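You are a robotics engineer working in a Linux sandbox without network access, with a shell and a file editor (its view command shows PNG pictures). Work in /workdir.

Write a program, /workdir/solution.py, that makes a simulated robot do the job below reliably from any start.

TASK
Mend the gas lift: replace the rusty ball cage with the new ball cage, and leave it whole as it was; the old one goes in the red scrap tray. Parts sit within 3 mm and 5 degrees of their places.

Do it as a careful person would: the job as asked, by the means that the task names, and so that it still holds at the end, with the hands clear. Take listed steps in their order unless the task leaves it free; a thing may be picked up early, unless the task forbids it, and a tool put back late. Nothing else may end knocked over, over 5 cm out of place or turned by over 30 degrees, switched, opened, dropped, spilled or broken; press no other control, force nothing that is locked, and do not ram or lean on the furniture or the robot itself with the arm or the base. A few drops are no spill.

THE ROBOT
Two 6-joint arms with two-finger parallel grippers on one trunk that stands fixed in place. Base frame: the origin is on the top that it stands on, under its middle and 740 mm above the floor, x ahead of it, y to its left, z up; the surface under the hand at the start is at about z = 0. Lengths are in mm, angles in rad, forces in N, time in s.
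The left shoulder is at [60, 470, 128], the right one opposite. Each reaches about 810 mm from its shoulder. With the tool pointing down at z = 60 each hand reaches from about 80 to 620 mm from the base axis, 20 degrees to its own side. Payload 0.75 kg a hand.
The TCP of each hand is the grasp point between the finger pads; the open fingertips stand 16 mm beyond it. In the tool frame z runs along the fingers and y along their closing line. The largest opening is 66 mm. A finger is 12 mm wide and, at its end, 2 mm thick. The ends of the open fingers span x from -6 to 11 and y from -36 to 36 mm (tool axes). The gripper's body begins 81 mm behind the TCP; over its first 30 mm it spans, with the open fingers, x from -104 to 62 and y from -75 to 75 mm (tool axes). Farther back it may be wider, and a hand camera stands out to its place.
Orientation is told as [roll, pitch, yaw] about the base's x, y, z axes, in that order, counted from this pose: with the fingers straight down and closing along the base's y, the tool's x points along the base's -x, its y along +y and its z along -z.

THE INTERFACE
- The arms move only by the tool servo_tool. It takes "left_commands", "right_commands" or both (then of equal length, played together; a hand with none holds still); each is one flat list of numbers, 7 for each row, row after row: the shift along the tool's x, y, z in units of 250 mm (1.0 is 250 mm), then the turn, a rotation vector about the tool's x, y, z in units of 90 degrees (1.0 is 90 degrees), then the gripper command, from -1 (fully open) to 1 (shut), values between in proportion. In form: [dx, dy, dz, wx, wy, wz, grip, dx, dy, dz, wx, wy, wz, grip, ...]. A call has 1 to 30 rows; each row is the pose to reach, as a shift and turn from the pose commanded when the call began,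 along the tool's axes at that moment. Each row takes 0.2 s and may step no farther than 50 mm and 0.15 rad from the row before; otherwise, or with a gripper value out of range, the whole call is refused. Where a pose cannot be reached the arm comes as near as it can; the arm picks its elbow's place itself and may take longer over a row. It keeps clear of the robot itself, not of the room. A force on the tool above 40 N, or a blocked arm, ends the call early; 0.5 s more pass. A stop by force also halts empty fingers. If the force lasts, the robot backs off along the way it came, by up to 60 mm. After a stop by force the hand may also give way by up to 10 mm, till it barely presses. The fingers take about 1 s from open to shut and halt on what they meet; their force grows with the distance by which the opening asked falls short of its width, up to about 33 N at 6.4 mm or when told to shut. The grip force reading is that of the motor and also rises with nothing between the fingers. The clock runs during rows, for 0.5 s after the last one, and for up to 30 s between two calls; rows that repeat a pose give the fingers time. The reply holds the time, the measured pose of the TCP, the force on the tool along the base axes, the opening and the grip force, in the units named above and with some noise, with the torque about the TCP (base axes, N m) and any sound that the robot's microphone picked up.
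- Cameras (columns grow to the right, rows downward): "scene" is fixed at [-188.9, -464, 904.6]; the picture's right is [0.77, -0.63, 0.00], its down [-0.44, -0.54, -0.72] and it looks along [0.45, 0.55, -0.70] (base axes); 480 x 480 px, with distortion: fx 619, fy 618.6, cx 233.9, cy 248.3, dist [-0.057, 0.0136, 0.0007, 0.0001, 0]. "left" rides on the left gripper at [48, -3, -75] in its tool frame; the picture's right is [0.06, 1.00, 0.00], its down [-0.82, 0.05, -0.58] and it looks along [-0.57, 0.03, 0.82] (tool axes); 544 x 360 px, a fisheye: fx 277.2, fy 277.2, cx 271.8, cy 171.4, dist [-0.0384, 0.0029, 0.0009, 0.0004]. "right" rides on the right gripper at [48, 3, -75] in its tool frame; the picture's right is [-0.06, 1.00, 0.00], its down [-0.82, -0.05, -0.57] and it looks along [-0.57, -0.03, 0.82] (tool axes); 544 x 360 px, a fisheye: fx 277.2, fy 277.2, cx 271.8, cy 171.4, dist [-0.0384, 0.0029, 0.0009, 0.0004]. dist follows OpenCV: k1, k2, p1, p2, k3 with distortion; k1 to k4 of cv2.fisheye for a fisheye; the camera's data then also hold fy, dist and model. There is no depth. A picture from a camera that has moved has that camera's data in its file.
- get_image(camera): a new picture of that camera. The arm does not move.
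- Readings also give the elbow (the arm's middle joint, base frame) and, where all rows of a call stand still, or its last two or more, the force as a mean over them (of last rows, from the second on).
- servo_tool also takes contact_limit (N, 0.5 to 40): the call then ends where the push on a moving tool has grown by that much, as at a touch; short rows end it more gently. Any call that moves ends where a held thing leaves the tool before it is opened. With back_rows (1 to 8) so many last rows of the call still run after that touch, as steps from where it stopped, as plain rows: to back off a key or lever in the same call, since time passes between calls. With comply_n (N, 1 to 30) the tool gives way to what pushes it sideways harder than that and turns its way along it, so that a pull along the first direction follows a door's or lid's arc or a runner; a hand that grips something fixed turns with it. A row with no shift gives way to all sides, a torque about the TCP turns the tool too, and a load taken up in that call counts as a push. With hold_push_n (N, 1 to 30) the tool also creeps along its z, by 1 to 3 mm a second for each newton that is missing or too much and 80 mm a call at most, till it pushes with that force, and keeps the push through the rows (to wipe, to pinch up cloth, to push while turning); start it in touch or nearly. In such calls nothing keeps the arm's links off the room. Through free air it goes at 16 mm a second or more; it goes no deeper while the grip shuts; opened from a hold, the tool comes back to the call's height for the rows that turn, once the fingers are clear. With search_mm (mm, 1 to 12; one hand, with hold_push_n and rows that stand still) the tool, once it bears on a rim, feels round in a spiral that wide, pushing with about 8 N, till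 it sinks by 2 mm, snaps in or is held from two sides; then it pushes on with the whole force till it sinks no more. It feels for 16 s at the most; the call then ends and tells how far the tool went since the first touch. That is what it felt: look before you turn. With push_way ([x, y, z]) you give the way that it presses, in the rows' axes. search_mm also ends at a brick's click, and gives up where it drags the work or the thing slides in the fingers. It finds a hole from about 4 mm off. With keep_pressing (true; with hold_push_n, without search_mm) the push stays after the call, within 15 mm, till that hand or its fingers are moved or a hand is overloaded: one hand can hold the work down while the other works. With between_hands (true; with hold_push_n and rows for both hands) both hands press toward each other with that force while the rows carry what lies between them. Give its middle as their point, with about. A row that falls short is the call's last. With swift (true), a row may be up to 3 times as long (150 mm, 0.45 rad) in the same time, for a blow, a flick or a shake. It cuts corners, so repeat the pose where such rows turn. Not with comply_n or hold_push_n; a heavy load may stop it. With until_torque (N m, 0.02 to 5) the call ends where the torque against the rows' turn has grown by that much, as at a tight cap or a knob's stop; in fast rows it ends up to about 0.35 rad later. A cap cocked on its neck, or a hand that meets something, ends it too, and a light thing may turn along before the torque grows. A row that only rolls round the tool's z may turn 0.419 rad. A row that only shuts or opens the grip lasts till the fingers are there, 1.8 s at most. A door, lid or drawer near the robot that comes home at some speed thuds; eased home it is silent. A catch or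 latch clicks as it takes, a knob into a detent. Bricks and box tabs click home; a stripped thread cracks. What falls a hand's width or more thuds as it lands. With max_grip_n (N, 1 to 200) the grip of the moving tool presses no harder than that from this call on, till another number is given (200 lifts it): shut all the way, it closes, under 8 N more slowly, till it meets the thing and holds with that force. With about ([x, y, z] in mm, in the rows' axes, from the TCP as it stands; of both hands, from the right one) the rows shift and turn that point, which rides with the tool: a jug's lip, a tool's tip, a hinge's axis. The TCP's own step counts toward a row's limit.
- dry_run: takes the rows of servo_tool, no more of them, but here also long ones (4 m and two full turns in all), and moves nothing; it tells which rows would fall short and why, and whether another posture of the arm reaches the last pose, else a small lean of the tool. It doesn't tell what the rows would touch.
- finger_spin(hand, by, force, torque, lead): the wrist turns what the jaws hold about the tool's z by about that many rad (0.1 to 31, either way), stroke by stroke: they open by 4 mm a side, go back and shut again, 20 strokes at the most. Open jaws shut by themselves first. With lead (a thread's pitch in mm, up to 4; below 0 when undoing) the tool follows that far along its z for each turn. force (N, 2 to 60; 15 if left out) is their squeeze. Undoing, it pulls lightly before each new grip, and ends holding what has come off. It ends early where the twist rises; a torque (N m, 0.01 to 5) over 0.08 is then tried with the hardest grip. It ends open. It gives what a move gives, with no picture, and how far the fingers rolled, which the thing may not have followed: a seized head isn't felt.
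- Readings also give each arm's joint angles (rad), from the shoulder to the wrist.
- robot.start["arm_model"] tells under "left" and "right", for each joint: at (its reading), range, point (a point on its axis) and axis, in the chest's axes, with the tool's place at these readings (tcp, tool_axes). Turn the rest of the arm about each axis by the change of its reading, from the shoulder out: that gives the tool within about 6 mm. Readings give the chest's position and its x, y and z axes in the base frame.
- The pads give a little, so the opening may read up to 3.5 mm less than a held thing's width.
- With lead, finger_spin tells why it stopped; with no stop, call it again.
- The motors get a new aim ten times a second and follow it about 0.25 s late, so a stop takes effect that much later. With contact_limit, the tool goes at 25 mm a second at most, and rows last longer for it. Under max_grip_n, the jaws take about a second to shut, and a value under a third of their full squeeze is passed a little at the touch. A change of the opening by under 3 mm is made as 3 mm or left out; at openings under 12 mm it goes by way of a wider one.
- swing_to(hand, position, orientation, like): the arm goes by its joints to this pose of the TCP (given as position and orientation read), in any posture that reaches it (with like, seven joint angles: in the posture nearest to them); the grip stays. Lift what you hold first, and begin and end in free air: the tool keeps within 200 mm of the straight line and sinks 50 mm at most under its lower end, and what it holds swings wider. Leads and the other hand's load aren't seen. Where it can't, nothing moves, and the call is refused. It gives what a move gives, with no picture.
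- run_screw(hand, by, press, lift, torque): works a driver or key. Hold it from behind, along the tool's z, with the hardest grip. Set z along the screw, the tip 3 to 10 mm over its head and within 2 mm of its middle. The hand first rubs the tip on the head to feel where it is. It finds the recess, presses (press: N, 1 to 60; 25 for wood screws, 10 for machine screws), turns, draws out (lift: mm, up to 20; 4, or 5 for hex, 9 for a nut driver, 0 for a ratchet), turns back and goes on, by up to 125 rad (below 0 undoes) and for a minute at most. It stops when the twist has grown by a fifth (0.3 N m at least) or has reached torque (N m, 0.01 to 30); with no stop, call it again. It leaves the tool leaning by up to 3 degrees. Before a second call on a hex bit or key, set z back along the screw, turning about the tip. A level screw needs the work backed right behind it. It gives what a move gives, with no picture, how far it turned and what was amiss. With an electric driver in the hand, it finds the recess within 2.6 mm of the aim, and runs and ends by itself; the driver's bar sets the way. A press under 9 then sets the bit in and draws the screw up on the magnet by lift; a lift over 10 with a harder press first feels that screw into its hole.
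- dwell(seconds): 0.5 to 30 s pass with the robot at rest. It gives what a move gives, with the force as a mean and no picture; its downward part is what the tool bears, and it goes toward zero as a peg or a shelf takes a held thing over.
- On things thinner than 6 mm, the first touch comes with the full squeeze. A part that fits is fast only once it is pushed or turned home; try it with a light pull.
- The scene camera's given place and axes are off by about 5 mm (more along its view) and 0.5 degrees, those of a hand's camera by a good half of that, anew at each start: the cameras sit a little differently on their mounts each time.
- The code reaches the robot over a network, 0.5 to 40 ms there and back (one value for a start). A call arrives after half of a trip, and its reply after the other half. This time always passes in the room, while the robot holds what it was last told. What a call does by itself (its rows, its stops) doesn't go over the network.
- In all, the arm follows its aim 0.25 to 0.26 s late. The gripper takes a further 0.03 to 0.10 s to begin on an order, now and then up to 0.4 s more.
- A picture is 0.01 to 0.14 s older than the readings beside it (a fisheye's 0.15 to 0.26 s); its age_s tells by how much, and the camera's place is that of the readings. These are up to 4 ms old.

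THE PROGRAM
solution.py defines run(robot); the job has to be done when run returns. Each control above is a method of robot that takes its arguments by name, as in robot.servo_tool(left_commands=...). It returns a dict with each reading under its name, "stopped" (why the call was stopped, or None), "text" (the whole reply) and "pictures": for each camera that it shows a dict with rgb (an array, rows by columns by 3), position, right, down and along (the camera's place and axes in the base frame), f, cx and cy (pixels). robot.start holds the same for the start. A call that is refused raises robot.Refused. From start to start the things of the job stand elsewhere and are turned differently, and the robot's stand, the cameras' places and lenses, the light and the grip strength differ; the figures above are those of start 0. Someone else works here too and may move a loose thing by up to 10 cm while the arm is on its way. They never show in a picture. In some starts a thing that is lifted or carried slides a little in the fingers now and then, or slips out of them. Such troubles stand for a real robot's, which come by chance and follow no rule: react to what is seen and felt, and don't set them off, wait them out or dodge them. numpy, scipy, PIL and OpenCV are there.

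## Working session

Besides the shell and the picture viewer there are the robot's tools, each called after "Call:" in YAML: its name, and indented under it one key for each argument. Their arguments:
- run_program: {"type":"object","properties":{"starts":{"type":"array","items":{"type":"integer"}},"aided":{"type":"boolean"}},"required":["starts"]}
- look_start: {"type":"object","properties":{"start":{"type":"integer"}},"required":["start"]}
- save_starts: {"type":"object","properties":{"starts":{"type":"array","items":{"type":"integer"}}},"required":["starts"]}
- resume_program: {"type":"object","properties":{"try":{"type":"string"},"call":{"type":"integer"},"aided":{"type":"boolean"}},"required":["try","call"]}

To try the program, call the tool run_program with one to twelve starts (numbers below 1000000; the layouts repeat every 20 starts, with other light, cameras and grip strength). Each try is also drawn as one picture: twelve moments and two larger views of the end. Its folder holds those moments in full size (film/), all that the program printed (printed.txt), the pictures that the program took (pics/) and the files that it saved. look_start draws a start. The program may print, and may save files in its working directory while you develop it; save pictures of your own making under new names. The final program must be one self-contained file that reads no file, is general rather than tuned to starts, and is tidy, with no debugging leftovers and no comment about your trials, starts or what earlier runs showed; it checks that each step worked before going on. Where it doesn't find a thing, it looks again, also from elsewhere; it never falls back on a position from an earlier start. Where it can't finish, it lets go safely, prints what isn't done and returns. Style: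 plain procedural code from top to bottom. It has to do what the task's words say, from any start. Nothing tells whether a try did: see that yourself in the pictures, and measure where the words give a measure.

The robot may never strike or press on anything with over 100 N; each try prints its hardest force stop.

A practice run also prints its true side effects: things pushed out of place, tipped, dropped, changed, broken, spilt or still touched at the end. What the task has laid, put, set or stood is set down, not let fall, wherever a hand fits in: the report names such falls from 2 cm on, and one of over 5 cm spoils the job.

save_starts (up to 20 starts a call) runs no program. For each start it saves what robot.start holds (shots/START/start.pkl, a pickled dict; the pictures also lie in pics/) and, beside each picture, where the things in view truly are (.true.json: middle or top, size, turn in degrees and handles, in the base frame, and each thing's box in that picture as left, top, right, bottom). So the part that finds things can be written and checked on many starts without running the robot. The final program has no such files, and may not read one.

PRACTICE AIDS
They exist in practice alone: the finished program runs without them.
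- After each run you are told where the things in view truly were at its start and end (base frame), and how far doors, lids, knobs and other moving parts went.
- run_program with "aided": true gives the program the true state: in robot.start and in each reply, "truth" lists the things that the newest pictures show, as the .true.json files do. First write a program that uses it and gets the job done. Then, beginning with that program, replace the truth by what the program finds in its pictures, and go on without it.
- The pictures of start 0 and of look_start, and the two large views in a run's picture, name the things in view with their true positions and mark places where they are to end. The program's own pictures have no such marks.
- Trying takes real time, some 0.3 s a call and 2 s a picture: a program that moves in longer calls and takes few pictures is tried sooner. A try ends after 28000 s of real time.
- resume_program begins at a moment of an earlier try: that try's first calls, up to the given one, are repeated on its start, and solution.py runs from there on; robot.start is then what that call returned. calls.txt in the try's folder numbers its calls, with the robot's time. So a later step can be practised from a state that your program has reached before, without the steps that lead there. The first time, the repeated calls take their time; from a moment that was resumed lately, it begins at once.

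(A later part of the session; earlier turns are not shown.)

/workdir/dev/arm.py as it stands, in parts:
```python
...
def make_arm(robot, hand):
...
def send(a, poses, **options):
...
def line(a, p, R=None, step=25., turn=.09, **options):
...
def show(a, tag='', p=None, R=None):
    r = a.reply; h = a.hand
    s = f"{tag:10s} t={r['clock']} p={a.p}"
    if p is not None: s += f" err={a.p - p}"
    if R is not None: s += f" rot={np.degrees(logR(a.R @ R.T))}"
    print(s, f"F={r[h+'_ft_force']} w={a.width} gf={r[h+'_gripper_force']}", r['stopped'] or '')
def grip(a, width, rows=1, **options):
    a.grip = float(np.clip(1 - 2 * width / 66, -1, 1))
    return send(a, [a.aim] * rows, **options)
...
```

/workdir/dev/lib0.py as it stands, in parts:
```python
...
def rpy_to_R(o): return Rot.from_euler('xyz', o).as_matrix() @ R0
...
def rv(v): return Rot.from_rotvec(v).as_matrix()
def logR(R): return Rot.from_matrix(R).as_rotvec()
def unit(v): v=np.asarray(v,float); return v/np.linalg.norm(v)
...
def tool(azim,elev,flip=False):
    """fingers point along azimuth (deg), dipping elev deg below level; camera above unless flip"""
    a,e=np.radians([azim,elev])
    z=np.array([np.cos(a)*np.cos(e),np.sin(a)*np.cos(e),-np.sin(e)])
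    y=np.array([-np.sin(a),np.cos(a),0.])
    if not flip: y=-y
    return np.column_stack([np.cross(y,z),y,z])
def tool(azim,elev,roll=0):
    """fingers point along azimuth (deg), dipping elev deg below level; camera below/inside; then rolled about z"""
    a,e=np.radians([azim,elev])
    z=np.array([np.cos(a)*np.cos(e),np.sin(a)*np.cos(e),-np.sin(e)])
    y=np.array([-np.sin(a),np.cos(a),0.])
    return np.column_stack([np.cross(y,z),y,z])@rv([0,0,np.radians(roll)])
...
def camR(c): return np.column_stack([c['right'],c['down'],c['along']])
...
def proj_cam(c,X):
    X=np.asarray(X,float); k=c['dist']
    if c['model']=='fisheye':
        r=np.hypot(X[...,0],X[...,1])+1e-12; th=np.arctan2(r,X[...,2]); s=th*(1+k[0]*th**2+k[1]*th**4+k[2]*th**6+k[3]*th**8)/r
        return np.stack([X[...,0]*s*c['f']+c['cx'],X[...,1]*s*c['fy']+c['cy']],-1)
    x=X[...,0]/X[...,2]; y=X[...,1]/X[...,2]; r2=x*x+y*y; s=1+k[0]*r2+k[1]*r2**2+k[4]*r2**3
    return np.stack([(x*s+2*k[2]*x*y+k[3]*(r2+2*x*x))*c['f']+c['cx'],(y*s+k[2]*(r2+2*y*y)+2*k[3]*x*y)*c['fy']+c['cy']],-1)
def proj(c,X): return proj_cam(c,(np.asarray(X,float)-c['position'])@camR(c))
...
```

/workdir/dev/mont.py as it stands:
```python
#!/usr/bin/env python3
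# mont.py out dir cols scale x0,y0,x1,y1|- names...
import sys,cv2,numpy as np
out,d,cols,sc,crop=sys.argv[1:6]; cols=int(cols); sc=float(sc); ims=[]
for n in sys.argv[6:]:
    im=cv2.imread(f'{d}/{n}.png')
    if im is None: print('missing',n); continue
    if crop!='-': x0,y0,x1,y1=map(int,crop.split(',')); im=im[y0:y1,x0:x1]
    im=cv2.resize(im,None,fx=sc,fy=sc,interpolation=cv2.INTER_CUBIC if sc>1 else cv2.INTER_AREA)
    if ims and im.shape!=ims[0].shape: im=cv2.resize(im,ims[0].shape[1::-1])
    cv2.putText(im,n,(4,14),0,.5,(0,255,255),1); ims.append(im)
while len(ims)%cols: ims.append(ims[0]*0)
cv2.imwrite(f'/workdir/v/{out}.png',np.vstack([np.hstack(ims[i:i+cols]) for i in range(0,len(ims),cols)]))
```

View /workdir/v/a.png

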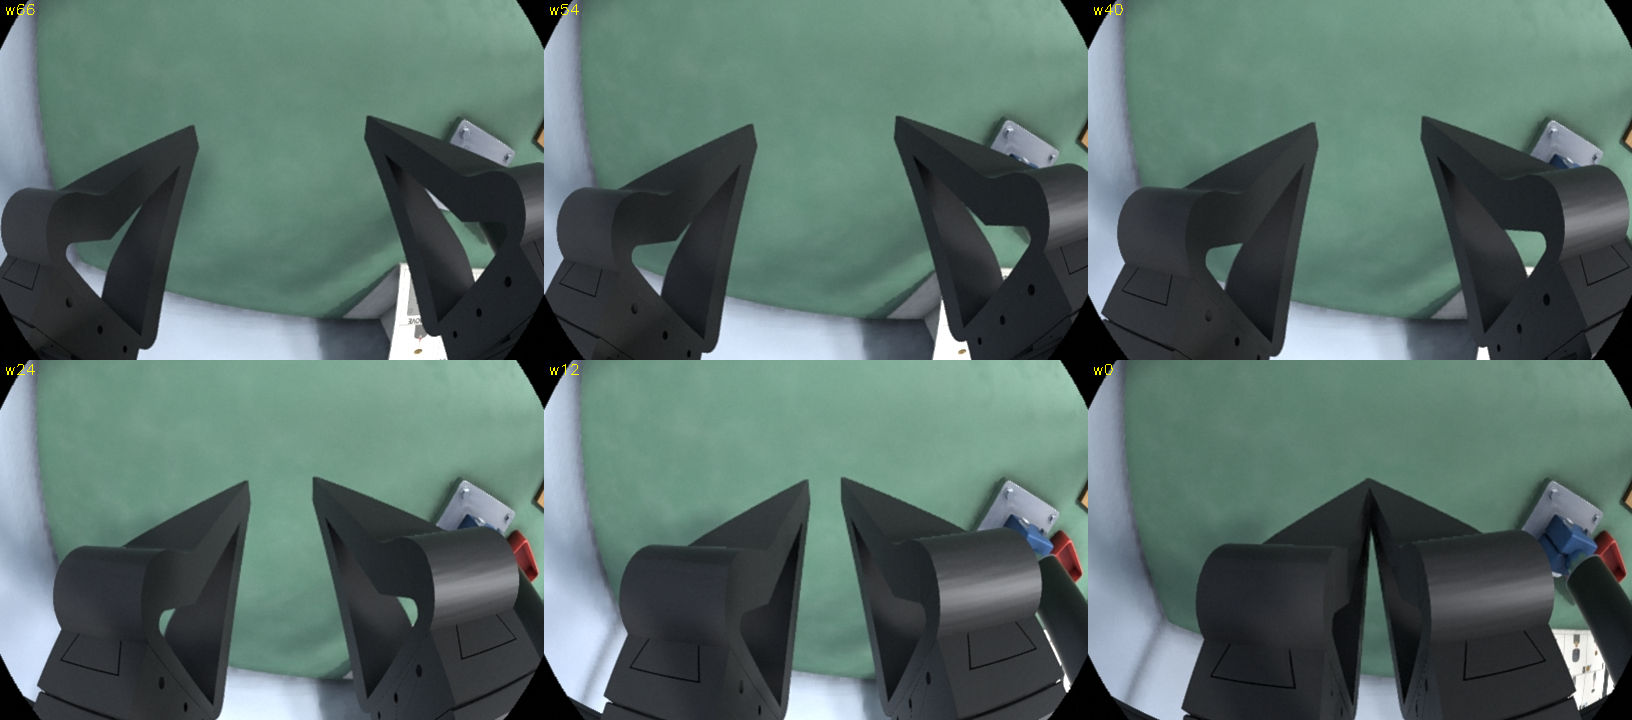

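View /workdir/v/b.png

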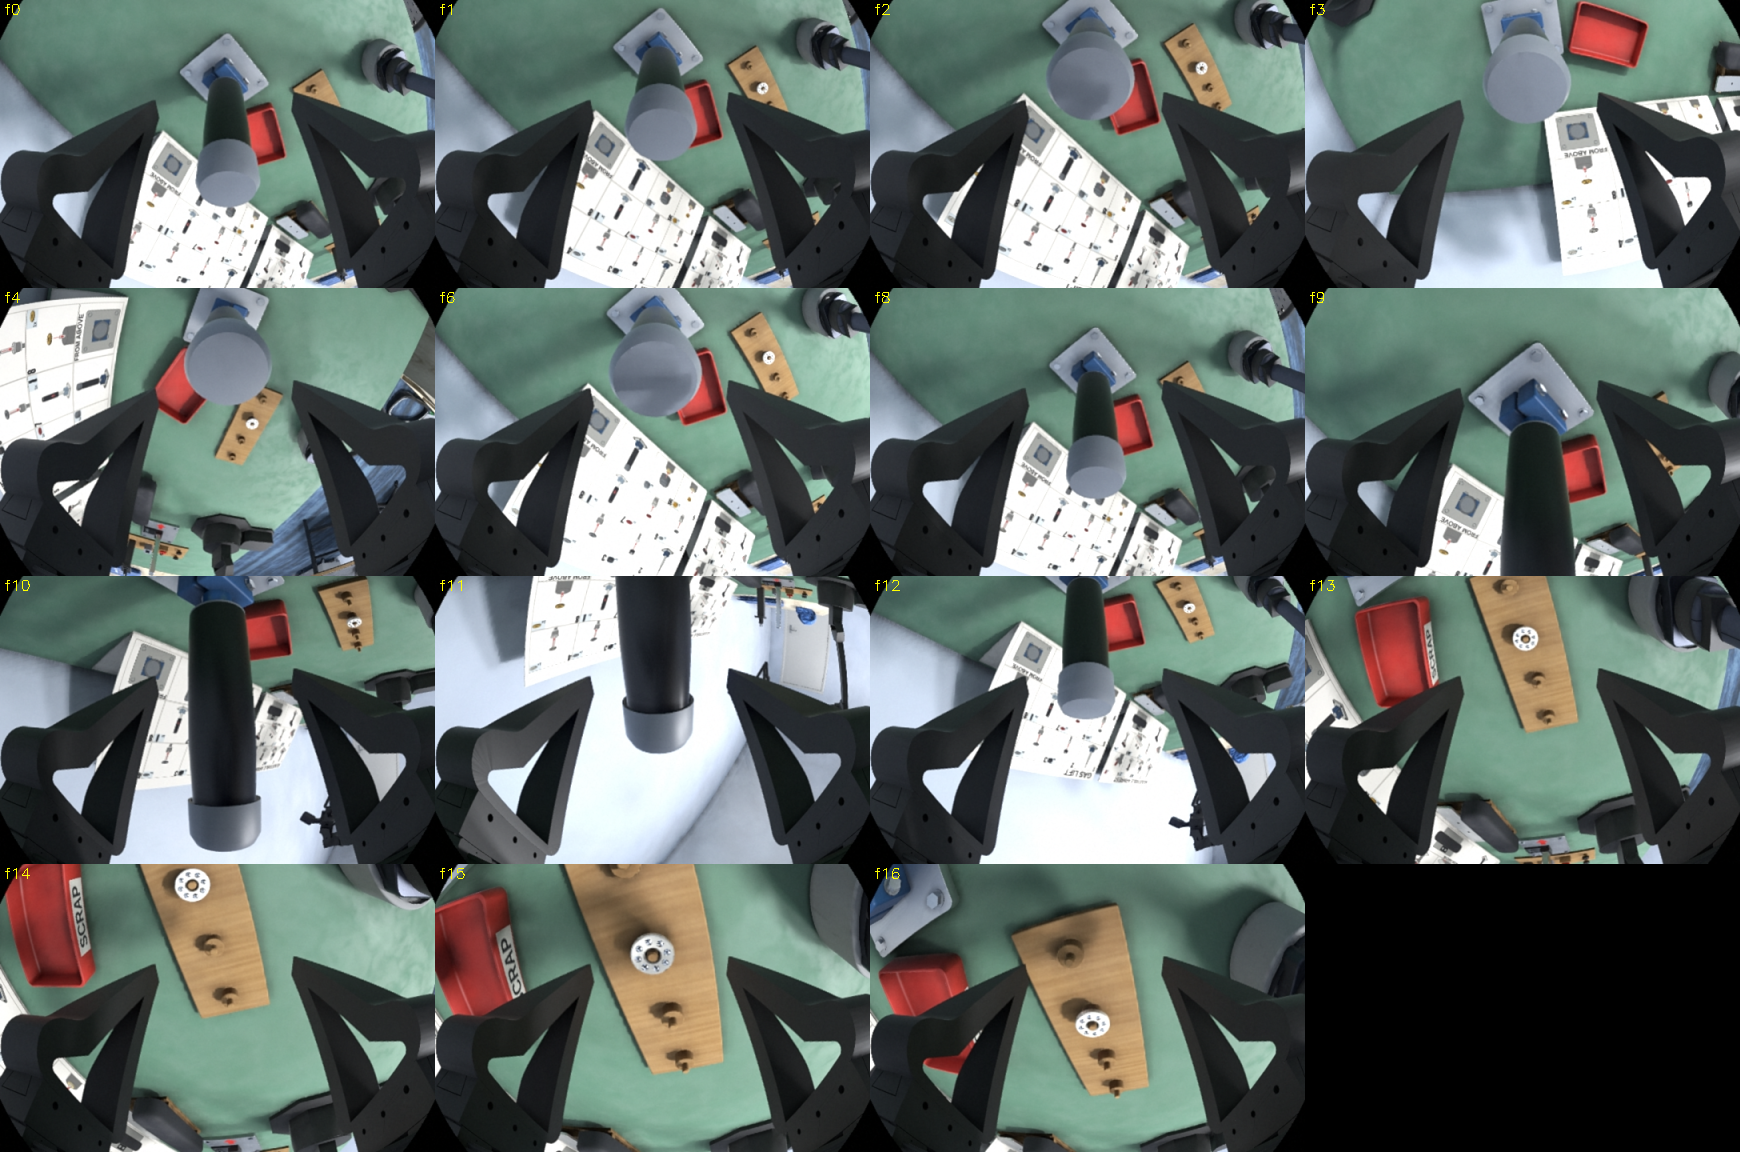

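```bash
cd /workdir
cat > dev/vis.py <<'EOF'
# ---------------------------------------------------------------- seeing
UP = np.array([0., 0., 1.])

def across(axis):
    u = unit(np.cross(axis, [0.3, 1, 0.1])); return u, np.cross(axis, u)

def circle(c, r, axis=UP, n=48):
    u, v = across(axis); t = np.arange(n)[:, None] * 2 * np.pi / n
    return c + r * (np.cos(t) * u + np.sin(t) * v), np.cos(t) * v - np.sin(t) * u

def segment(p, q, n=12):
    p, q = np.asarray(p, float), np.asarray(q, float)
    return p + (q - p) * ((np.arange(n) + .5) / n)[:, None], np.tile(unit(q - p), (n, 1))

def flanks(eye, c, r, z0, z1, axis=UP, n=12):
    d = eye - c; d = d - axis * (d @ axis); k = min(r / np.linalg.norm(d), .999); d = unit(d)
    return [segment(c + o + axis * z0, c + o + axis * z1, n) for o in (r * (k * d + s * np.sqrt(1 - k * k) * np.cross(axis, d)) for s in (1, -1))]

def hidden(X, eye, c, r, z0, z1, axis=UP):
    """which points lie behind a solid cylinder"""
    o = eye - c; d = X - eye; oz, dz = o @ axis, d @ axis + 1e-9
    o = o - oz * axis; d = d - dz[:, None] * axis
    A = (d * d).sum(1) + 1e-9; B = d @ o; D = B * B - A * (o @ o - r * r); s = np.sqrt(np.maximum(D, 0))
    ta, tb = (z0 - oz) / dz, (z1 - oz) / dz
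    return (D > 0) & (np.maximum(np.maximum((-B - s) / A, np.minimum(ta, tb)), 0) < np.minimum(np.minimum((-B + s) / A, np.maximum(ta, tb)), 1))

def join(parts): return tuple(np.concatenate(x) for x in zip(*parts))

def sample(img, px):
    return cv2.remap(img, px[..., 0].astype(np.float32), px[..., 1].astype(np.float32), cv2.INTER_LINEAR, borderMode=cv2.BORDER_REPLICATE)

def prep(pic):
    if 'img' not in pic: pic['img'] = cv2.GaussianBlur(pic['rgb'].astype(np.float32), (0, 0), .6)
    return pic['img']

def normals(pic, X, T):
    px = proj_cam(pic, X); t = proj_cam(pic, X + .05 * T) - px
    t /= np.linalg.norm(t, axis=1)[:, None] + 1e-12
    return px, t[:, ::-1] * [1, -1]

def responses(pic, px, n, reach):
    s = np.arange(-reach - .5, reach + .6, .5)
    at = px[:, None] + n[:, None] * s[:, None]; t = (n[:, ::-1] * [1, -1])[:, None]
    prof = sum(sample(prep(pic), at + k * t) for k in (-1, 0, 1)) / 3
    return s[1:-1], prof[:, 2:] - prof[:, :-2]

def nearest_edges(pic, px, n, reach):
    s, g = responses(pic, px, n, reach); g = np.linalg.norm(g, axis=2)
    peak = (g[:, 1:-1] >= g[:, :-2]) & (g[:, 1:-1] > g[:, 2:])
    score = peak * np.sqrt(g[:, 1:-1]) * np.exp(-(s[1:-1] / reach) ** 2)
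    k = score.argmax(1) + 1; i = np.arange(len(k)); a, b, c = g[i, k - 1], g[i, k], g[i, k + 1]
    return s[k] + .25 * np.clip((a - c) / (a - 2 * b + c - 1e-6), -1, 1), b * (score.max(1) > 0)

def in_view(pic, px):
    h, w = pic['rgb'].shape[:2]
    ok = (px[:, 0] > 2) & (px[:, 0] < w - 3) & (px[:, 1] > 2) & (px[:, 1] < h - 3)
    if 'mask' in pic: ok &= ~pic['mask'][np.clip(px[:, 1], 0, h - 1).astype(int), np.clip(px[:, 0], 0, w - 1).astype(int)]
    return ok

def fit_edges(pic, model, x, sigma, reaches=(8, 5, 3, 2, 2), prior=None):
    """model(x) gives points, tangents (camera frame) and which of them show"""
    x = np.array(x, float); prior = x.copy() if prior is None else prior; sigma = np.asarray(sigma, float)
    for reach in reaches:
        X, T, seen = model(x); px, n = normals(pic, X, T); seen = seen & in_view(pic, px)
        if seen.sum() < 8: return x, 0., None
        px, n = px[seen], n[seen]; d, g = nearest_edges(pic, px, n, reach)
        J = np.column_stack([((proj_cam(pic, model(x + e)[0][seen]) - px) * n).sum(1) * 100 for e in np.diag(sigma) / 100])
        u = np.zeros(len(x)); w0 = np.clip((g - 2) / 8, 0, 1); r = d
        for scale in (1, .6, .35, .25):
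            w = w0 / (1 + (r / (scale * reach)) ** 2) ** 2
            u = np.linalg.solve(J.T @ (J * w[:, None]) + np.eye(len(x)), J.T @ (w * d) + (prior - x) / sigma)
            r = d - J @ u
        x = x + u * sigma
    good = (np.abs(r) < .8) & (g > 4)
    pic['dbg'] = pic.get('dbg', []) + [(px + n * (J @ u)[:, None], good)]
    return x, good.mean(), np.sqrt(np.diag(np.linalg.inv(J.T @ (J * w[:, None]) + np.eye(len(x))))) * sigma

def finger_mask(pic, width):
    m = np.zeros(pic['rgb'].shape[:2], np.uint8)
    for s in (-1, 1):
        y = width / 2
        P = np.array([[8, y - 1, 17], [8, y + 3, 17], [14, y + 32, -30], [22, y + 30, -42], [22, y + 60, -50], [0, y + 90, -70], [-30, y + 60, -70], [-30, y - 1, -65], [-8, y - 1, 17]]) * [1, s, 1]
        P = np.concatenate([segment(p, q)[0] for p, q in zip(P, np.roll(P, -1, 0))])
        cv2.fillPoly(m, [np.round(proj(pic, pic['p'] + P @ pic['R'].T)).astype(np.int32)], 1)
    return m > 0

def overlay(pic, name, scale=2, crop=None):
    im = cv2.resize(pic['rgb'][..., ::-1], None, fx=scale, fy=scale, interpolation=cv2.INTER_CUBIC)
    if 'mask' in pic:
        cs, _ = cv2.findContours(cv2.resize(pic['mask'].astype(np.uint8), None, fx=scale, fy=scale, interpolation=0), 0, 1); cv2.drawContours(im, cs, -1, (255, 128, 0), 1)
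    for px, good in pic.get('dbg', []):
        for p, g in zip((px + .5) * scale - .5, good): cv2.circle(im, tuple(np.round(p * 16).astype(int)), 14, (0, 255, 255) if g else (255, 0, 255), -1, 16, 4)
    cv2.imwrite(name + '.png', im)
EOF
cat > /tmp/t.py <<'EOF'
import sys; sys.path.insert(0,'/workdir/dev')
from lib0 import *
exec(open('/workdir/dev/vis.py').read())
C=np.array([287,-157,0.])
def cam(pic,x):
    Q=rv(x[3:6]); return pic['p']+Q@(pic['position']-pic['p'])+x[:3], Q@camR(pic)
def model(pic,x):
    eye,Rc=cam(pic,x); a,b,t,rt,zc=x[6:]
    cs=[C+[a*i,b*j,t] for i,j in ((1,1),(-1,1),(-1,-1),(1,-1))]
    parts=[]
    for p,q in zip(cs,cs[1:]+cs[:1]):
        d=unit(q-p); parts.append(segment(p+d*10,q-d*10,20))
    parts+=[circle(C+[0,0,260],rt),circle(C+[0,0,225],27),circle(C+[0,0,zc],27)]+flanks(eye,C,25,75,225)+flanks(eye,C,27,226,254,n=6)
    X,T=join(parts)
    hid=hidden(X,eye,C,24.8,73,233)|hidden(X,eye,C,26.8,225.1,zc-.1)|hidden(X,eye,C,rt-.2,225,259.8)|hidden(X,eye,C,36,t+1,60)
    return (X-eye)@Rc,T@Rc,~hid
for k in [0,1,2,3,4,5,6,7,8,9]:
    pic=pickle.load(open(f'/workdir/runs/005_start0/f{k}.pkl','rb')); pic['mask']=finger_mask(pic,66)
    best=None
    for rx in (-.04,0,.04):
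      for ry in (-.04,0,.04):
        pic['dbg']=[]
        x,q,s=fit_edges(pic,lambda x:model(pic,x),[0,0,0,rx,ry,0,55,55,8,24,256],[6,6,6,.06,.06,.06,.01,.01,.01,.01,.01],(14,10,8,5,3,2))
        if best is None or q>best[1]: best=x,q
    pic['dbg']=[]
    x,q,s=fit_edges(pic,lambda x:model(pic,x),best[0],[6,6,6,.06,.06,.06,3,3,.01,2,2],(3,2,2,2))
    print(k,round(q,2),x[:3],np.degrees(x[3:6]),x[6:],s[:3],'tool',np.degrees(pic['R'].T@x[3:6])); overlay(pic,f'/workdir/v/o{k}')
EOF
python3 /tmp/t.py; dev/mont.py a v 3 .75 250,0,900,620 o0 o1 o2 o3 o6 o9
```

```text
0 0.78 [-0.02 -4.47  3.77] [ 1.06 -1.44 -0.65] [ 56.01  58.34   8.    23.36 253.49] [0.75 0.76 0.51] tool [ 0.55 -1.7   0.65]
1 0.8 [-0.59 -3.28  3.48] [ 1.01 -1.44 -0.6 ] [ 55.98  58.28   8.    23.3  253.46] [0.45 0.48 0.59] tool [ 0.57 -1.66  0.61]
2 0.73 [-0.44 -3.62  4.29] [ 1.77 -1.41 -0.67] [ 55.8   55.01   8.    23.37 253.91] [0.24 0.43 0.7 ] tool [ 0.1  -2.26  0.66]
3 0.71 [-4.51  0.38  3.46] [ 0.3  -1.65 -7.35] [ 55.49  56.5    8.    23.14 253.2 ] [0.47 0.2  0.66] tool [-0.42 -1.57  7.37]
4 0.83 [3.31 0.42 4.17] [ 1.12 -1.38 -0.6 ] [ 55.71  58.05   8.    23.27 253.18] [0.15 0.53 0.68] tool [ 1.72 -0.47  0.6 ]
5 0.78 [-0.01 -2.97  4.13] [ 1.57 -1.42 -0.71] [ 55.78  56.04   8.    23.33 253.74] [0.23 0.31 0.63] tool [ 0.25 -2.1   0.71]
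6 0.74 [ 0.12 -2.98  4.  ] [ 1.47 -1.43 -0.47] [ 55.81  56.21   8.    23.34 253.45] [0.22 0.34 0.61] tool [ 0.28 -2.03  0.47]
7 0.76 [-0.49 -2.75  4.04] [ 1.26 -1.44 -0.63] [ 55.8   57.23   8.    23.25 253.65] [0.21 0.48 0.63] tool [ 0.43 -1.86  0.63]
8 0.78 [-0.42 -3.91  4.06] [ 1.17 -1.49 -0.44] [ 56.02  58.36   8.    23.52 253.47] [0.87 0.88 0.51] tool [ 0.52 -1.83  0.42]
9 0.83 [-0.2  -2.23 -1.96] [ 2.71 -1.57  0.14] [ 55.36  54.83   8.    24.   256.  ] [1.02 1.13 4.66] tool [-0.35 -3.11 -0.12]
```

View /workdir/v/a.png

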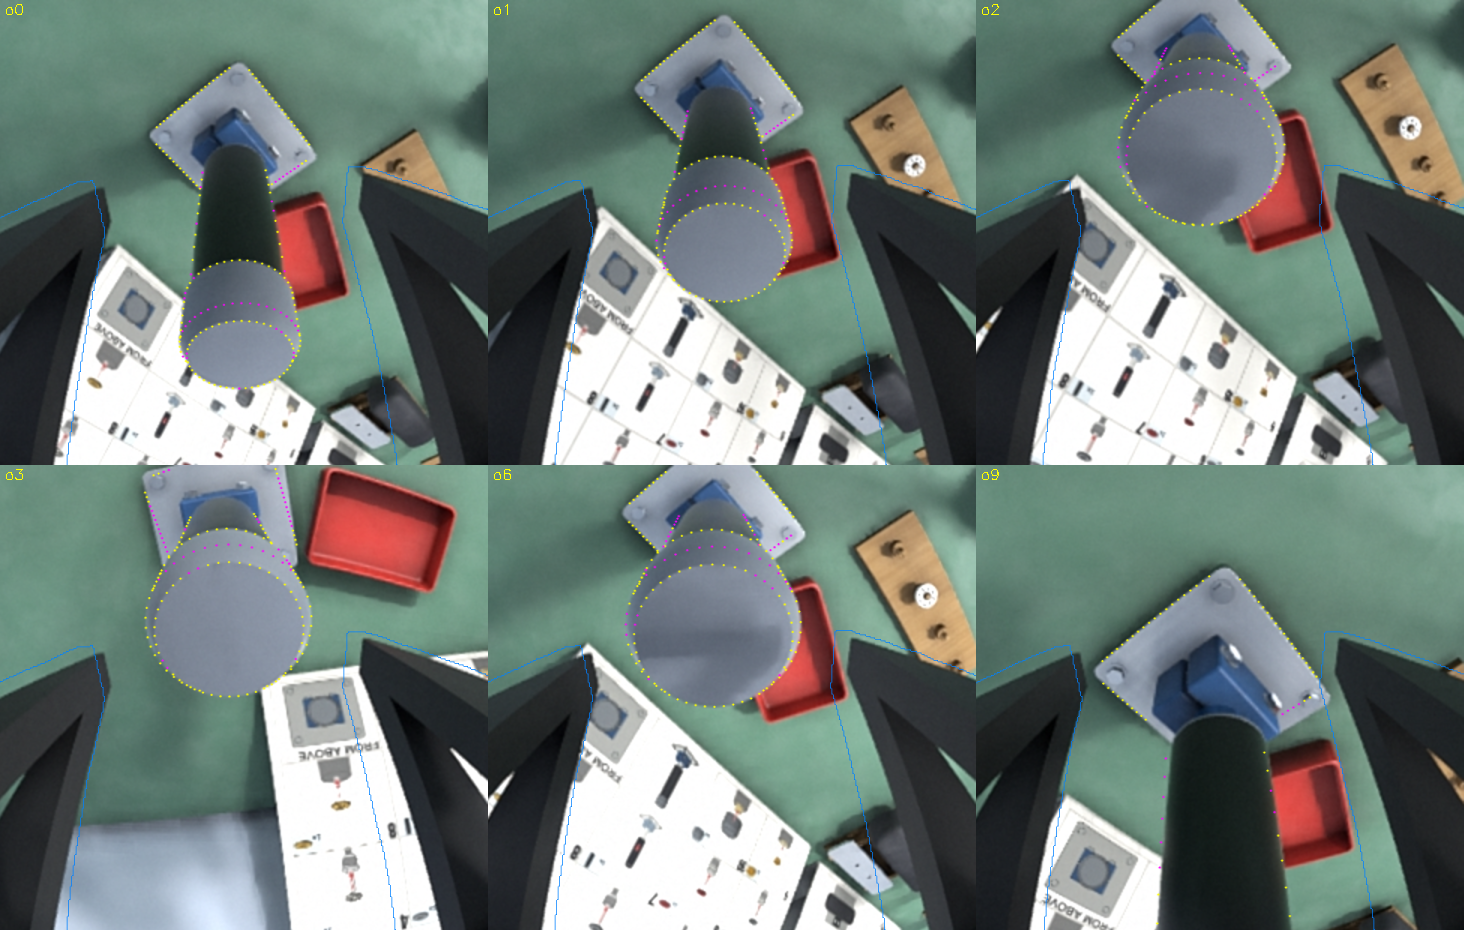

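```bash
cd /workdir; sed -i 's/55,55,8,24,256\]/56,64,8,23.3,253.5]/' /tmp/t.py; python3 /tmp/t.py; dev/mont.py a runs/005_start0 2 4 180,100,390,190 w66 w24 w12 w0
```

```text
0 0.82 [ 0.17 -3.44  4.17] [ 0.42 -1.39 -0.71] [ 55.98  60.7    8.    23.1  252.72] [0.72 0.71 0.48] tool [ 0.89 -1.15  0.71]
1 0.86 [-0.35 -2.22  3.17] [ 0.38 -1.4  -0.61] [ 55.93  60.62   8.    23.06 252.6 ] [0.42 0.42 0.56] tool [ 0.91 -1.13  0.62]
2 0.81 [-0.24 -2.69  3.56] [ 0.94 -1.38 -0.43] [ 55.81  63.05   8.    23.13 252.91] [0.19 0.22 0.59] tool [ 0.57 -1.57  0.42]
3 0.84 [-4.   -0.21  3.1 ] [ 0.44 -1.46 -0.23] [ 56.    60.6    8.    23.06 252.74] [0.48 0.12 0.65] tool [-0.59 -1.4   0.24]
4 0.85 [3.23 1.09 3.48] [ 0.59 -1.41 -0.71] [ 55.68  65.47   8.    23.09 252.48] [0.14 0.29 0.6 ] tool [1.52 0.02 0.71]
5 0.8 [ 0.17 -2.22  3.47] [ 0.96 -1.39 -0.61] [ 55.74  63.12   8.    23.12 253.  ] [0.2  0.23 0.57] tool [ 0.58 -1.59  0.61]
6 0.77 [ 0.24 -2.39  3.47] [ 0.89 -1.42 -0.6 ] [ 55.72  63.     8.    23.16 252.85] [0.19 0.21 0.53] tool [ 0.62 -1.56  0.6 ]
7 0.79 [-0.36 -2.33  3.55] [ 0.93 -1.42 -0.58] [ 55.74  62.98   8.    23.13 252.86] [0.19 0.22 0.56] tool [ 0.6  -1.59  0.59]
8 0.85 [-0.19 -2.76  4.57] [ 0.51 -1.44 -0.46] [ 56.01  60.76   8.    23.21 252.62] [0.82 0.8  0.47] tool [ 0.87 -1.26  0.45]
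9 0.95 [-1.13 -3.62  4.55] [ 0.35 -1.29 -0.01] [ 56.28  61.15   8.    23.3  253.5 ] [0.82 0.92 4.34] tool [ 0.83 -1.04 -0.02]
```

View /workdir/v/a.png

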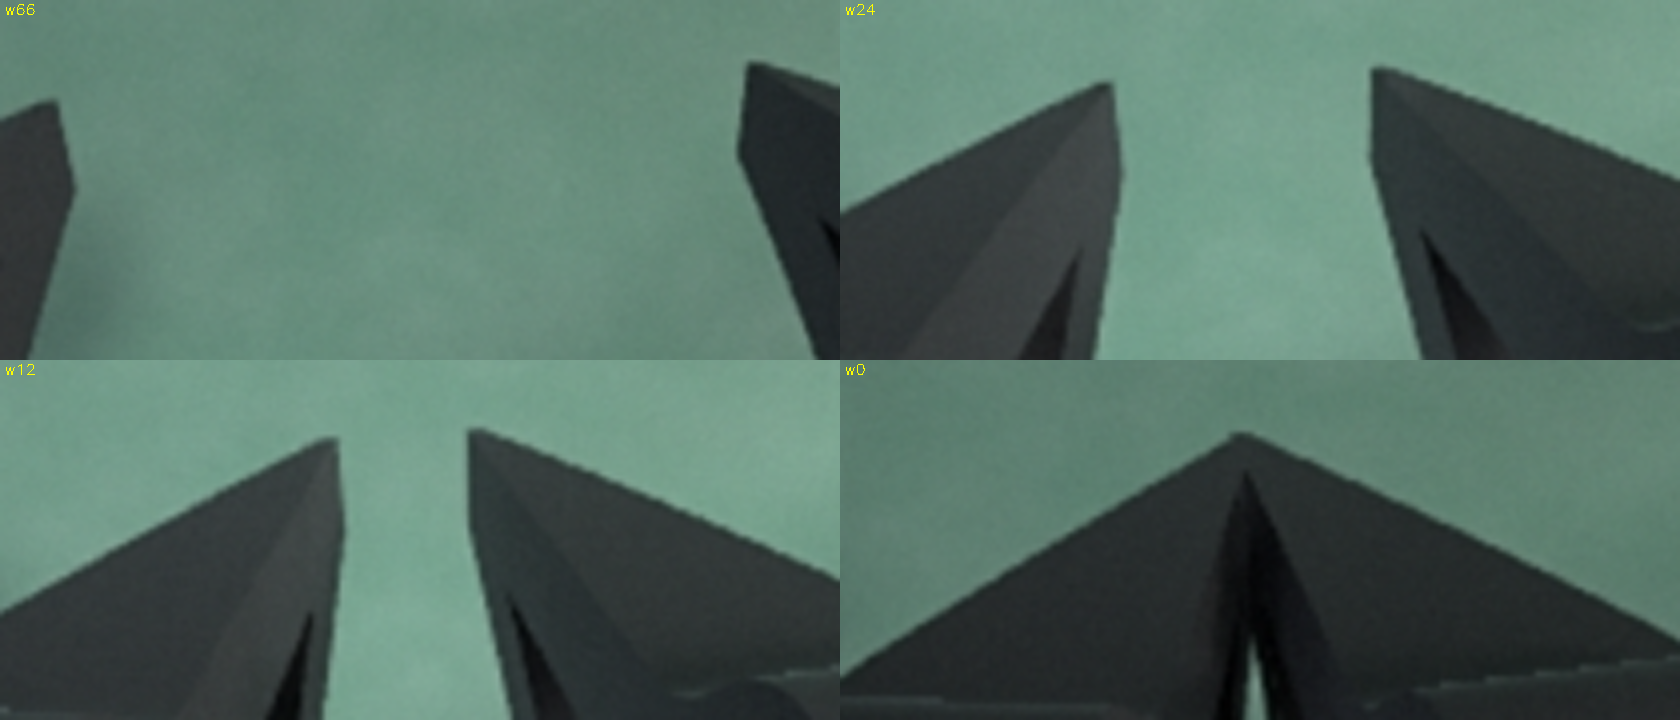

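```bash
cd /workdir; cat > /tmp/t2.py <<'EOF'
import sys; sys.path.insert(0,'/workdir/dev')
from lib0 import *
from scipy.optimize import least_squares
exec(open('/workdir/dev/vis.py').read())
pics=[pickle.load(open(f'/workdir/runs/005_start0/w{k}.pkl','rb')) for k in (66,54,40,24,12)]
for pic in pics: print(np.round(pic['R'].T@(pic['position']-pic['p']),2), np.round(Rot.from_matrix(pic['R'].T@camR(pic)).as_rotvec(),4))
Rm=Rot.from_matrix([p['R'].T@camR(p) for p in pics]).mean().as_matrix(); print(np.round(Rm.T,4).tolist())
def model(x,w):
    eye=np.array([48,3,-75])+x[:3]; Rc=rv(x[3:6])@Rm; hw,g,xc,gc,t,yd=x[6:]
    parts=[]
    for s in (-1,1):
        m=np.array([1,s,1]); y=w/2+g
        parts+=[segment(m*[hw-.7,y,16],m*[-hw+.7,y,16],10),segment(m*[-hw,y,15],m*[xc,y+gc,-30],30),segment(m*[hw,y+t,16],m*[hw+6,y+t+yd,-16],24)]
    X,T=join(parts); return (X-eye)@Rc,T@Rc
x=np.array([0,0,0,0,0,0,5,0,-10,1,1.5,22.])
def f0(x):
    out=[]
    for w,P in [(65.9,[(193.6,124.4),(198.6,147.1),(366.6,114.9),(363.9,137.6)]),(24.1,[(247.6,119.9),(250.4,142.6),(312.4,116.4),(312.4,139.6)])]:
        X=np.array([[x[3]*i,s*(w/2+x[4]),16] for s in (-1,1) for i in (1,-1)])
        out.append((proj_cam(pics[0],(X-np.array([48,3,-75])-x[:3])@Rm)-P).ravel())
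    return np.concatenate(out)
s=least_squares(f0,[0,0,0,5,0]); print(s.x,s.fun); x[:3]=s.x[:3]; x[6:8]=s.x[3:]
x0=x.copy(); sig=np.array([3,3,3,.005,.005,.005,1e-3,1,10,5,3,20])
for reach in (14,10,6,4,2,2):
    obs=[]
    for pic in pics:
        px,n=normals(pic,*model(x,pic['width'])); d,g=nearest_edges(pic,px,n,reach); obs.append((px+n*d[:,None],n,g>10))
    f=lambda x:np.concatenate([((proj_cam(p,model(x,p['width'])[0])-m)*n).sum(1)*ok for p,(m,n,ok) in zip(pics,obs)]+[(x-x0)/sig*.3])
    s=least_squares(f,x,loss='cauchy',f_scale=reach/5); x=s.x
    print(x[:3],np.degrees(x[3:6]),x[6:],np.median(np.abs(s.fun)))
for k,pic in enumerate(pics):
    pic['dbg']=[(proj_cam(pic,model(x,pic['width'])[0]),np.ones(999,bool))]; overlay(pic,f'/workdir/v/o{k}',3)
EOF
python3 /tmp/t2.py; dev/mont.py a v 1 1 300,300,1400,720 o0 o3
```

```text
[ 47.33   2.75 -76.  ] [-0.47 -0.5   1.57]
[ 47.2    2.98 -75.89] [-0.47 -0.5   1.58]
[ 47.37   3.02 -75.85] [-0.47 -0.5   1.58]
[ 47.27   2.98 -75.85] [-0.47 -0.5   1.58]
[ 47.36   3.33 -75.95] [-0.47 -0.5   1.58]
[[-0.0616, 0.9981, 0.0012], [-0.8173, -0.0497, -0.5741], [-0.5729, -0.0364, 0.8188]]
[-1.68 -3.39 -2.05  4.91 -0.12] [ 0.04 -0.26 -0.2  -0.75 -0.18  0.41  0.12  0.38  0.12 -0.19 -0.05  0.27  0.14  0.   -0.07  0.14]
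[-4.   -2.83 -3.88] [0.17 1.7  0.26] [  4.91  -0.05 -20.63   3.92   1.86  10.08] 0.11034522349664
[-2.91 -2.73 -3.58] [0.21 1.08 0.29] [  4.91  -0.02 -22.82   4.75   1.92  12.98] 0.11854416002042349
[-2.38 -2.7  -3.38] [0.22 0.78 0.29] [  4.91  -0.01 -22.53   4.74   2.04  13.72] 0.11635341848601963
[-2.47 -2.71 -3.43] [0.22 0.85 0.29] [  4.91  -0.   -22.54   4.73   2.06  13.65] 0.11204649662985211
[-2.66 -2.72 -3.52] [0.21 0.97 0.29] [  4.91  -0.01 -22.66   4.74   2.12  13.44] 0.10553355310304605
[-2.64 -2.71 -3.5 ] [0.21 0.96 0.29] [  4.91  -0.01 -22.66   4.74   2.11  13.45] 0.10858547322155199
```

View /workdir/v/a.png

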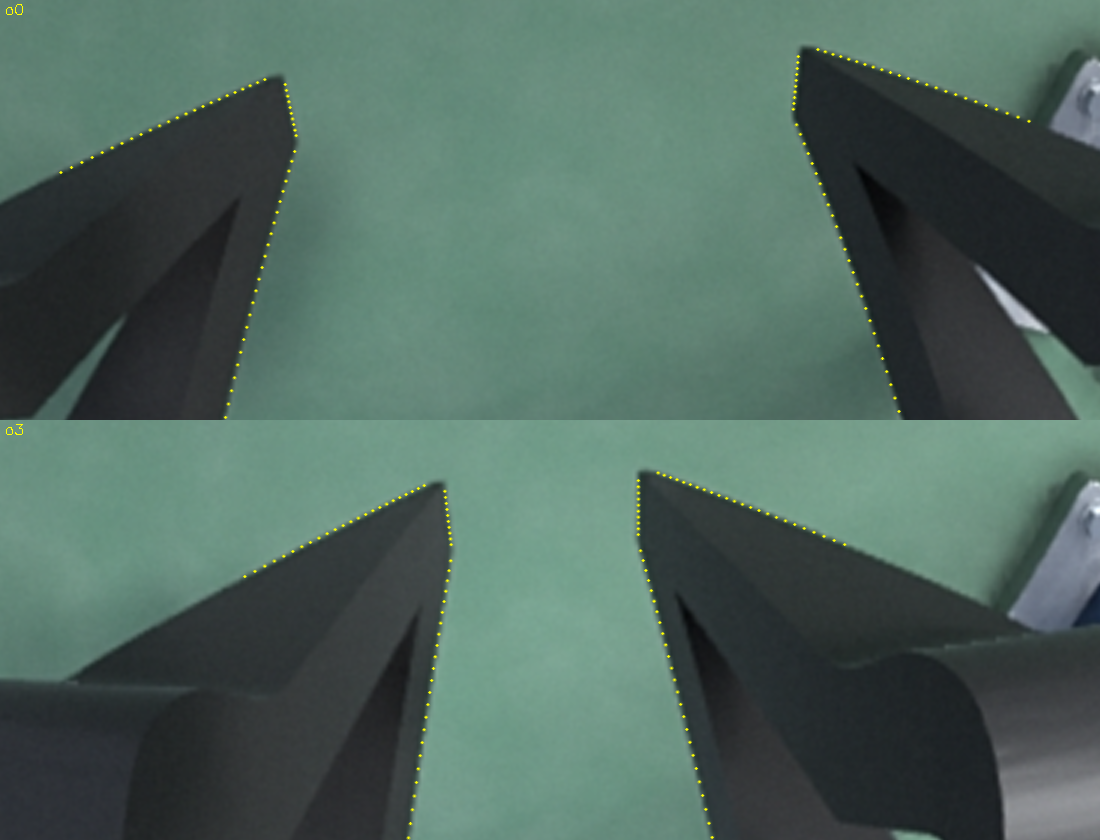

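```bash
cd /workdir; sed -i 's/sig=np.array(\[3,3,3,.005,.005,.005/sig=np.array([3,3,3,.0005,.0001,.005/' /tmp/t2.py; python3 /tmp/t2.py | tail -1; cat > /tmp/t3.py <<'EOF'
import sys; sys.path.insert(0,'/workdir/dev')
from lib0 import *
exec(open('/workdir/dev/vis.py').read())
def finger_edges(w):
    parts=[]
    for s in (-1,1):
        m=np.array([1,s,1]); y=w/2
        parts+=[segment(m*[4.2,y,16],m*[-4.2,y,16],12),segment(m*[-4.9,y,15],m*[-21.3,y+4.7,-30],24),segment(m*[4.9,y+1.8,16],m*[10.9,y+16.3,-16],20)]
    return join(parts)
X,T=finger_edges(65.9)
for h in ('right','left'):
  A=[]
  for i in range(20):
    s=pickle.load(open(f'/workdir/shots/{i}/start.pkl','rb')); pic=s['pictures'][h]
    R=rpy_to_R(s[h+'_orientation']); eye=R.T@(pic['position']-s[h+'_position']); Rm=R.T@camR(pic)
    def model(x):
        Rc=rv(x[3:])@Rm
        return (X-eye-x[:3])@Rc,T@Rc,np.ones(len(X),bool)
    x,q,sd=fit_edges(pic,model,np.zeros(6),[3,3,3,.005,.005,.005],(16,12,8,4,2,2))
    if i<10: print(h,i,eye,np.degrees(logR(Rm)),pic['f'],pic['cx'],'|',x[:3],np.degrees(x[3:]),round(q,2))
    A.append(np.r_[eye+x[:3],np.degrees(x[3:]),q])
  print(np.mean(A,0),np.std(A,0),np.min(A,0)[-1])
EOF
python3 /tmp/t3.py
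```

```text
[-1.27 -2.73 -2.6 ] [0.2  0.   0.29] [  4.91  -0.05 -22.09   4.79   1.84  14.93] 0.11930034820281707
right 0 [ 47.47   2.89 -75.96] [-26.74 -28.6   90.29] 277.2 271.8 | [-0.6  -2.98 -2.24] [-0.01 -0.    0.19] 0.98
right 1 [ 47.04   2.86 -76.07] [-26.9  -28.63  90.12] 277.2 271.8 | [-4.43  0.85  1.71] [-0.05 -0.03 -0.01] 0.94
right 2 [ 47.27   2.84 -76.26] [-26.95 -28.44  90.15] 277.2 271.8 | [-0.37  0.01 -3.8 ] [-0.03 -0.04  0.12] 0.99
right 3 [ 47.23   3.15 -76.17] [-26.8  -28.45  90.1 ] 277.2 271.8 | [-0.99  0.01  1.75] [-0.09  0.    0.22] 0.99
right 4 [ 48.27   3.39 -75.86] [-26.8  -28.63  90.25] 277.2 271.8 | [-2.02 -0.39 -0.72] [-0.09 -0.03  0.21] 1.0
right 5 [ 47.7    2.96 -75.98] [-26.79 -28.43  90.11] 277.2 271.8 | [-0.8   1.08 -3.14] [ 0.03 -0.06  0.  ] 0.29
right 6 [ 47.43   2.29 -75.87] [-26.9  -28.58  90.31] 277.2 271.8 | [-2.65  2.75  0.32] [-0.06  0.03  0.06] 0.98
right 7 [ 47.77   2.51 -75.71] [-26.89 -28.55  90.16] 277.2 271.8 | [-0.66  1.35 -3.92] [-0.07 -0.02  0.08] 0.98
right 8 [ 47.79   2.91 -75.96] [-26.84 -28.45  90.22] 277.2 271.8 | [-1.49  0.9  -1.4 ] [ 0.1   0.02 -0.11] 0.88
right 9 [ 47.97   2.99 -75.97] [-26.89 -28.42  90.26] 277.2 271.8 | [-4.   -0.59 -1.21] [ 0.08  0.01 -0.03] 0.94
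[ 44.94   3.17 -76.73  -0.02  -0.01   0.08   0.92] [2.07 1.68 2.22 0.06 0.03 0.11 0.15] 0.2857142857142857
left 0 [ 47.19  -3.05 -76.18] [-28.03 -26.56  83.63] 277.2 271.8 | [-4.12 -0.78 -1.42] [ 0.01  0.01 -0.12] 0.92
left 1 [ 45.58  -3.36 -74.78] [-28.12 -26.47  83.6 ] 277.2 271.8 | [ 2.    3.97 -8.23] [-0.14  0.03 -0.08] 0.8
left 2 [ 46.68  -3.43 -76.49] [-28.05 -26.43  83.57] 277.2 271.8 | [-6.5  -1.15  6.17] [ 0.05 -0.1  -0.01] 0.91
left 3 [ 47.18  -3.43 -76.49] [-28.05 -26.38  83.49] 277.2 271.8 | [-3.61  3.15  4.1 ] [-0.12 -0.01  0.11] 0.88
left 4 [ 47.46  -1.9  -76.52] [-27.99 -26.61  83.65] 277.2 271.8 | [ 2.23  0.28 -3.28] [-0.09  0.05  0.03] 0.92
left 5 [ 47.09  -2.22 -76.48] [-28.06 -26.37  83.63] 277.2 271.8 | [-0.69 -0.56 -1.48] [-0.    0.01 -0.1 ] 0.96
left 6 [ 47.88  -3.25 -75.87] [-28.14 -26.45  83.67] 277.2 271.8 | [-1.15  1.43 -5.09] [ 0.01 -0.03 -0.23] 0.96
left 7 [ 48.34  -2.85 -76.47] [-28.07 -26.45  83.71] 277.2 271.8 | [-6.89 -0.43  3.01] [-0.13 -0.08  0.05] 0.45
left 8 [ 46.82  -2.73 -76.28] [-28.07 -26.38  83.61] 277.2 271.8 | [-4.84  0.38  2.22] [ 0.04 -0.07 -0.06] 0.9
left 9 [ 47.93  -2.29 -76.17] [-28.15 -26.4   83.62] 277.2 271.8 | [-3.61 -3.02  1.6 ] [-0.01  0.01 -0.06] 0.86
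[ 44.69  -2.89 -76.21  -0.05  -0.01  -0.03   0.86] [3.21 1.68 3.34 0.07 0.07 0.09 0.16] 0.35714285714285715
```

```bash
cd /workdir
cat > dev/site.py <<'EOF'
def finger_edges(w):
    parts = []
    for s in (-1, 1):
        m = np.array([1, s, 1]); y = w / 2
        parts += [segment(m * [6.7, y, 16], m * [-1.7, y, 16], 12), segment(m * [-2.4, y, 15], m * [-19.4, y + 4.75, -30], 24), segment(m * [7.4, y + 1.85, 16], m * [13.4, y + 16.7, -16], 20)]
    return join(parts)

def look(a, name=None):
    pic = dict(a.robot.get_image(camera=a.hand)['pictures'][a.hand])
    if not hasattr(a, 'eye'):
        u, _, vt = np.linalg.svd(a.R.T @ camR(pic)); a.lens = u @ vt; a.eye = a.R.T @ (pic['position'] - a.p)
        a.Q, a.t = np.eye(3), np.zeros(3)
    pic.update(p=a.p, R=a.R, q=a.q, width=a.width, eye=a.eye, lens=a.lens, Q=a.Q, t=a.t)
    pic['mask'] = finger_mask(pic)
    if name:
        pickle.dump(pic, open(name + '.pkl', 'wb')); cv2.imwrite(name + '.png', pic['rgb'][..., ::-1])
    return pic

def finger_mask(pic):
    m = np.zeros(pic['rgb'].shape[:2], np.uint8); y = pic['width'] / 2
    for s in (-1, 1):
        P = np.array([[8.5, y - .8, 16], [8.5, y + 3, 16], [17, y + 24, -28], [26, y + 8, -34], [26, y + 40, -40], [0, y + 90, -70], [-30, y + 60, -70], [-33, y + 6, -65], [-3, y - .8, 16]]) * [1, s, 1]
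        P = np.concatenate([segment(p, q)[0] for p, q in zip(P, np.roll(P, -1, 0))])
        cv2.fillPoly(m, [np.round(proj_cam(pic, (P - pic['eye']) @ pic['lens'])).astype(np.int32)], 1)
    return m > 0

def calibrate(a):
    pic = look(a); del pic['mask']; X, T = finger_edges(a.width)
    model = lambda x: ((X - a.eye - x[:3]) @ rv(x[3:]) @ a.lens, T @ rv(x[3:]) @ a.lens, np.ones(len(X), bool))
    x, q, _ = fit_edges(pic, model, np.zeros(6), [3, 3, 3, .005, .005, .005], (16, 12, 8, 4, 2, 2))
    a.eye = a.eye + x[:3]; a.lens = rv(x[3:]) @ a.lens; print('calib', x, q)

def camera(pic, x):
    R = rv(x[3:6]) @ pic['Q'] @ pic['R']
    return pic['p'] + pic['t'] + x[:3] + R @ pic['eye'], R @ pic['lens']

def lift_model(pic, C, stack):
    def model(x):
        eye, Rc = camera(pic, x)
        cs = [C + [56 * i, 60.6 * j, 8] for i, j in ((1, 1), (-1, 1), (-1, -1), (1, -1))]
        parts = [segment(p + unit(q - p) * 10, q - unit(q - p) * 10, 20) for p, q in zip(cs, cs[1:] + cs[:1])]
        for r, z0, z1 in stack:
            parts += [circle(C + UP * z0, r), circle(C + UP * z1, r)]
            if z1 - z0 > 15: parts += flanks(eye, C, r, z0 + 2, z1 - 2, n=int((z1 - z0) / 10))
        X, T = join(parts); hid = hidden(X, eye, C, 36, 9, 60)
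        for r, z0, z1 in stack: hid |= hidden(X, eye, C, r - .15, z0 + .1, z1 - .1)
        return (X - eye) @ Rc, T @ Rc, ~hid
    return model

def register(a, pic, C, stack, wide=False):
    best = None
    for w in ([(i, j, 0) for i in (-.04, 0, .04) for j in (-.04, 0, .04)] if wide else [(0, 0, 0)]):
        x, q, s = fit_edges(pic, lift_model(pic, C, stack), [0, 0, 0, *w], [6, 6, 6, .06, .06, .06], (14, 10, 8, 5, 3, 2, 2) if wide else (8, 5, 3, 2, 2))
        if best is None or q > best[1]: best = x, q
    x = best[0]; a.t = pic['t'] + x[:3]; a.Q = rv(x[3:6]) @ pic['Q']
    print('register', round(best[1], 2), a.t, np.degrees(logR(a.Q)))

def go(a, p, R=None, **options):
    return line(a, np.asarray(p, float) - a.t, None if R is None else a.Q.T @ R, **options)

def truth(a, words=('cap', 'nut', 'washer', 'cage', 'column', 'ring', 'bump', 'race', 'shim')):
    a.robot.get_image(camera='scene') if False else None
    for t in a.robot.get_image(camera=a.hand).get('truth', []):
        if any(w in t['name'] for w in words) and 'armrest' not in t['name']: print('   ', t['name'], t.get('centre'), t['size'], 'yaw', t['yaw'], 'tilt', t.get('tilt'), t.get('foot_top_z'))
CAP = [(25, 73, 233), (27, 225, 252.7), (23.1, 259.5, 260)]
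COL = [(25, 73, 233)]
EOF
cat > dev/e5.py <<'EOF'
def run(robot):
    a=make_arm(robot,'right'); C=np.array([287,-157,0.]); R=tool(54,90)
    line(a,[250,-400,250],tool(20,90)); calibrate(a)
    go(a,C+[-35,-50,310],R); register(a,look(a,'a0'),C,CAP,True)
    go(a,C+[0,0,290],R); register(a,look(a,'a1'),C,CAP)
    go(a,C+[0,0,252],R,step=8); show(a,'down'); register(a,look(a,'a2'),C,CAP)
    grip(a,0); show(a,'grip'); look(a,'a3')
    p=a.p
    for dz in (5,10,15,20,25,30,35,40):
        R1=a.aim[1]; send(a,[(a.aim[0]+UP*5,R1)]); show(a,'pull')
        if a.reply['stopped']: print(a.reply['text'][-400:])
    look(a,'a4'); truth(a)
    go(a,C+[0,0,310],R)
    go(a,[330,-380,300],tool(20,90)); go(a,[330,-380,50],tool(20,90)); look(a,'a5')
    go(a,[330,-380,22],tool(20,90),step=4); show(a,'set'); truth(a)
    grip(a,66); go(a,[330,-380,80],tool(20,90)); look(a,'a6'); truth(a)
    go(a,[300,-330,300],tool(30,90))
    go(a,C+[-30,-42,280],R); register(a,look(a,'a7'),C,COL)
    go(a,C+[0,0,275],R); register(a,look(a,'a8'),C,COL); truth(a)
EOF
cat > dev/mk.sh <<'EOF'
#!/bin/sh
cd /workdir; cat dev/lib0.py dev/arm.py dev/vis.py dev/site.py "$@" > solution.py; python3 -m py_compile solution.py
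EOF
chmod +x dev/mk.sh; dev/mk.sh dev/e5.py
```

```text
(no output)
```

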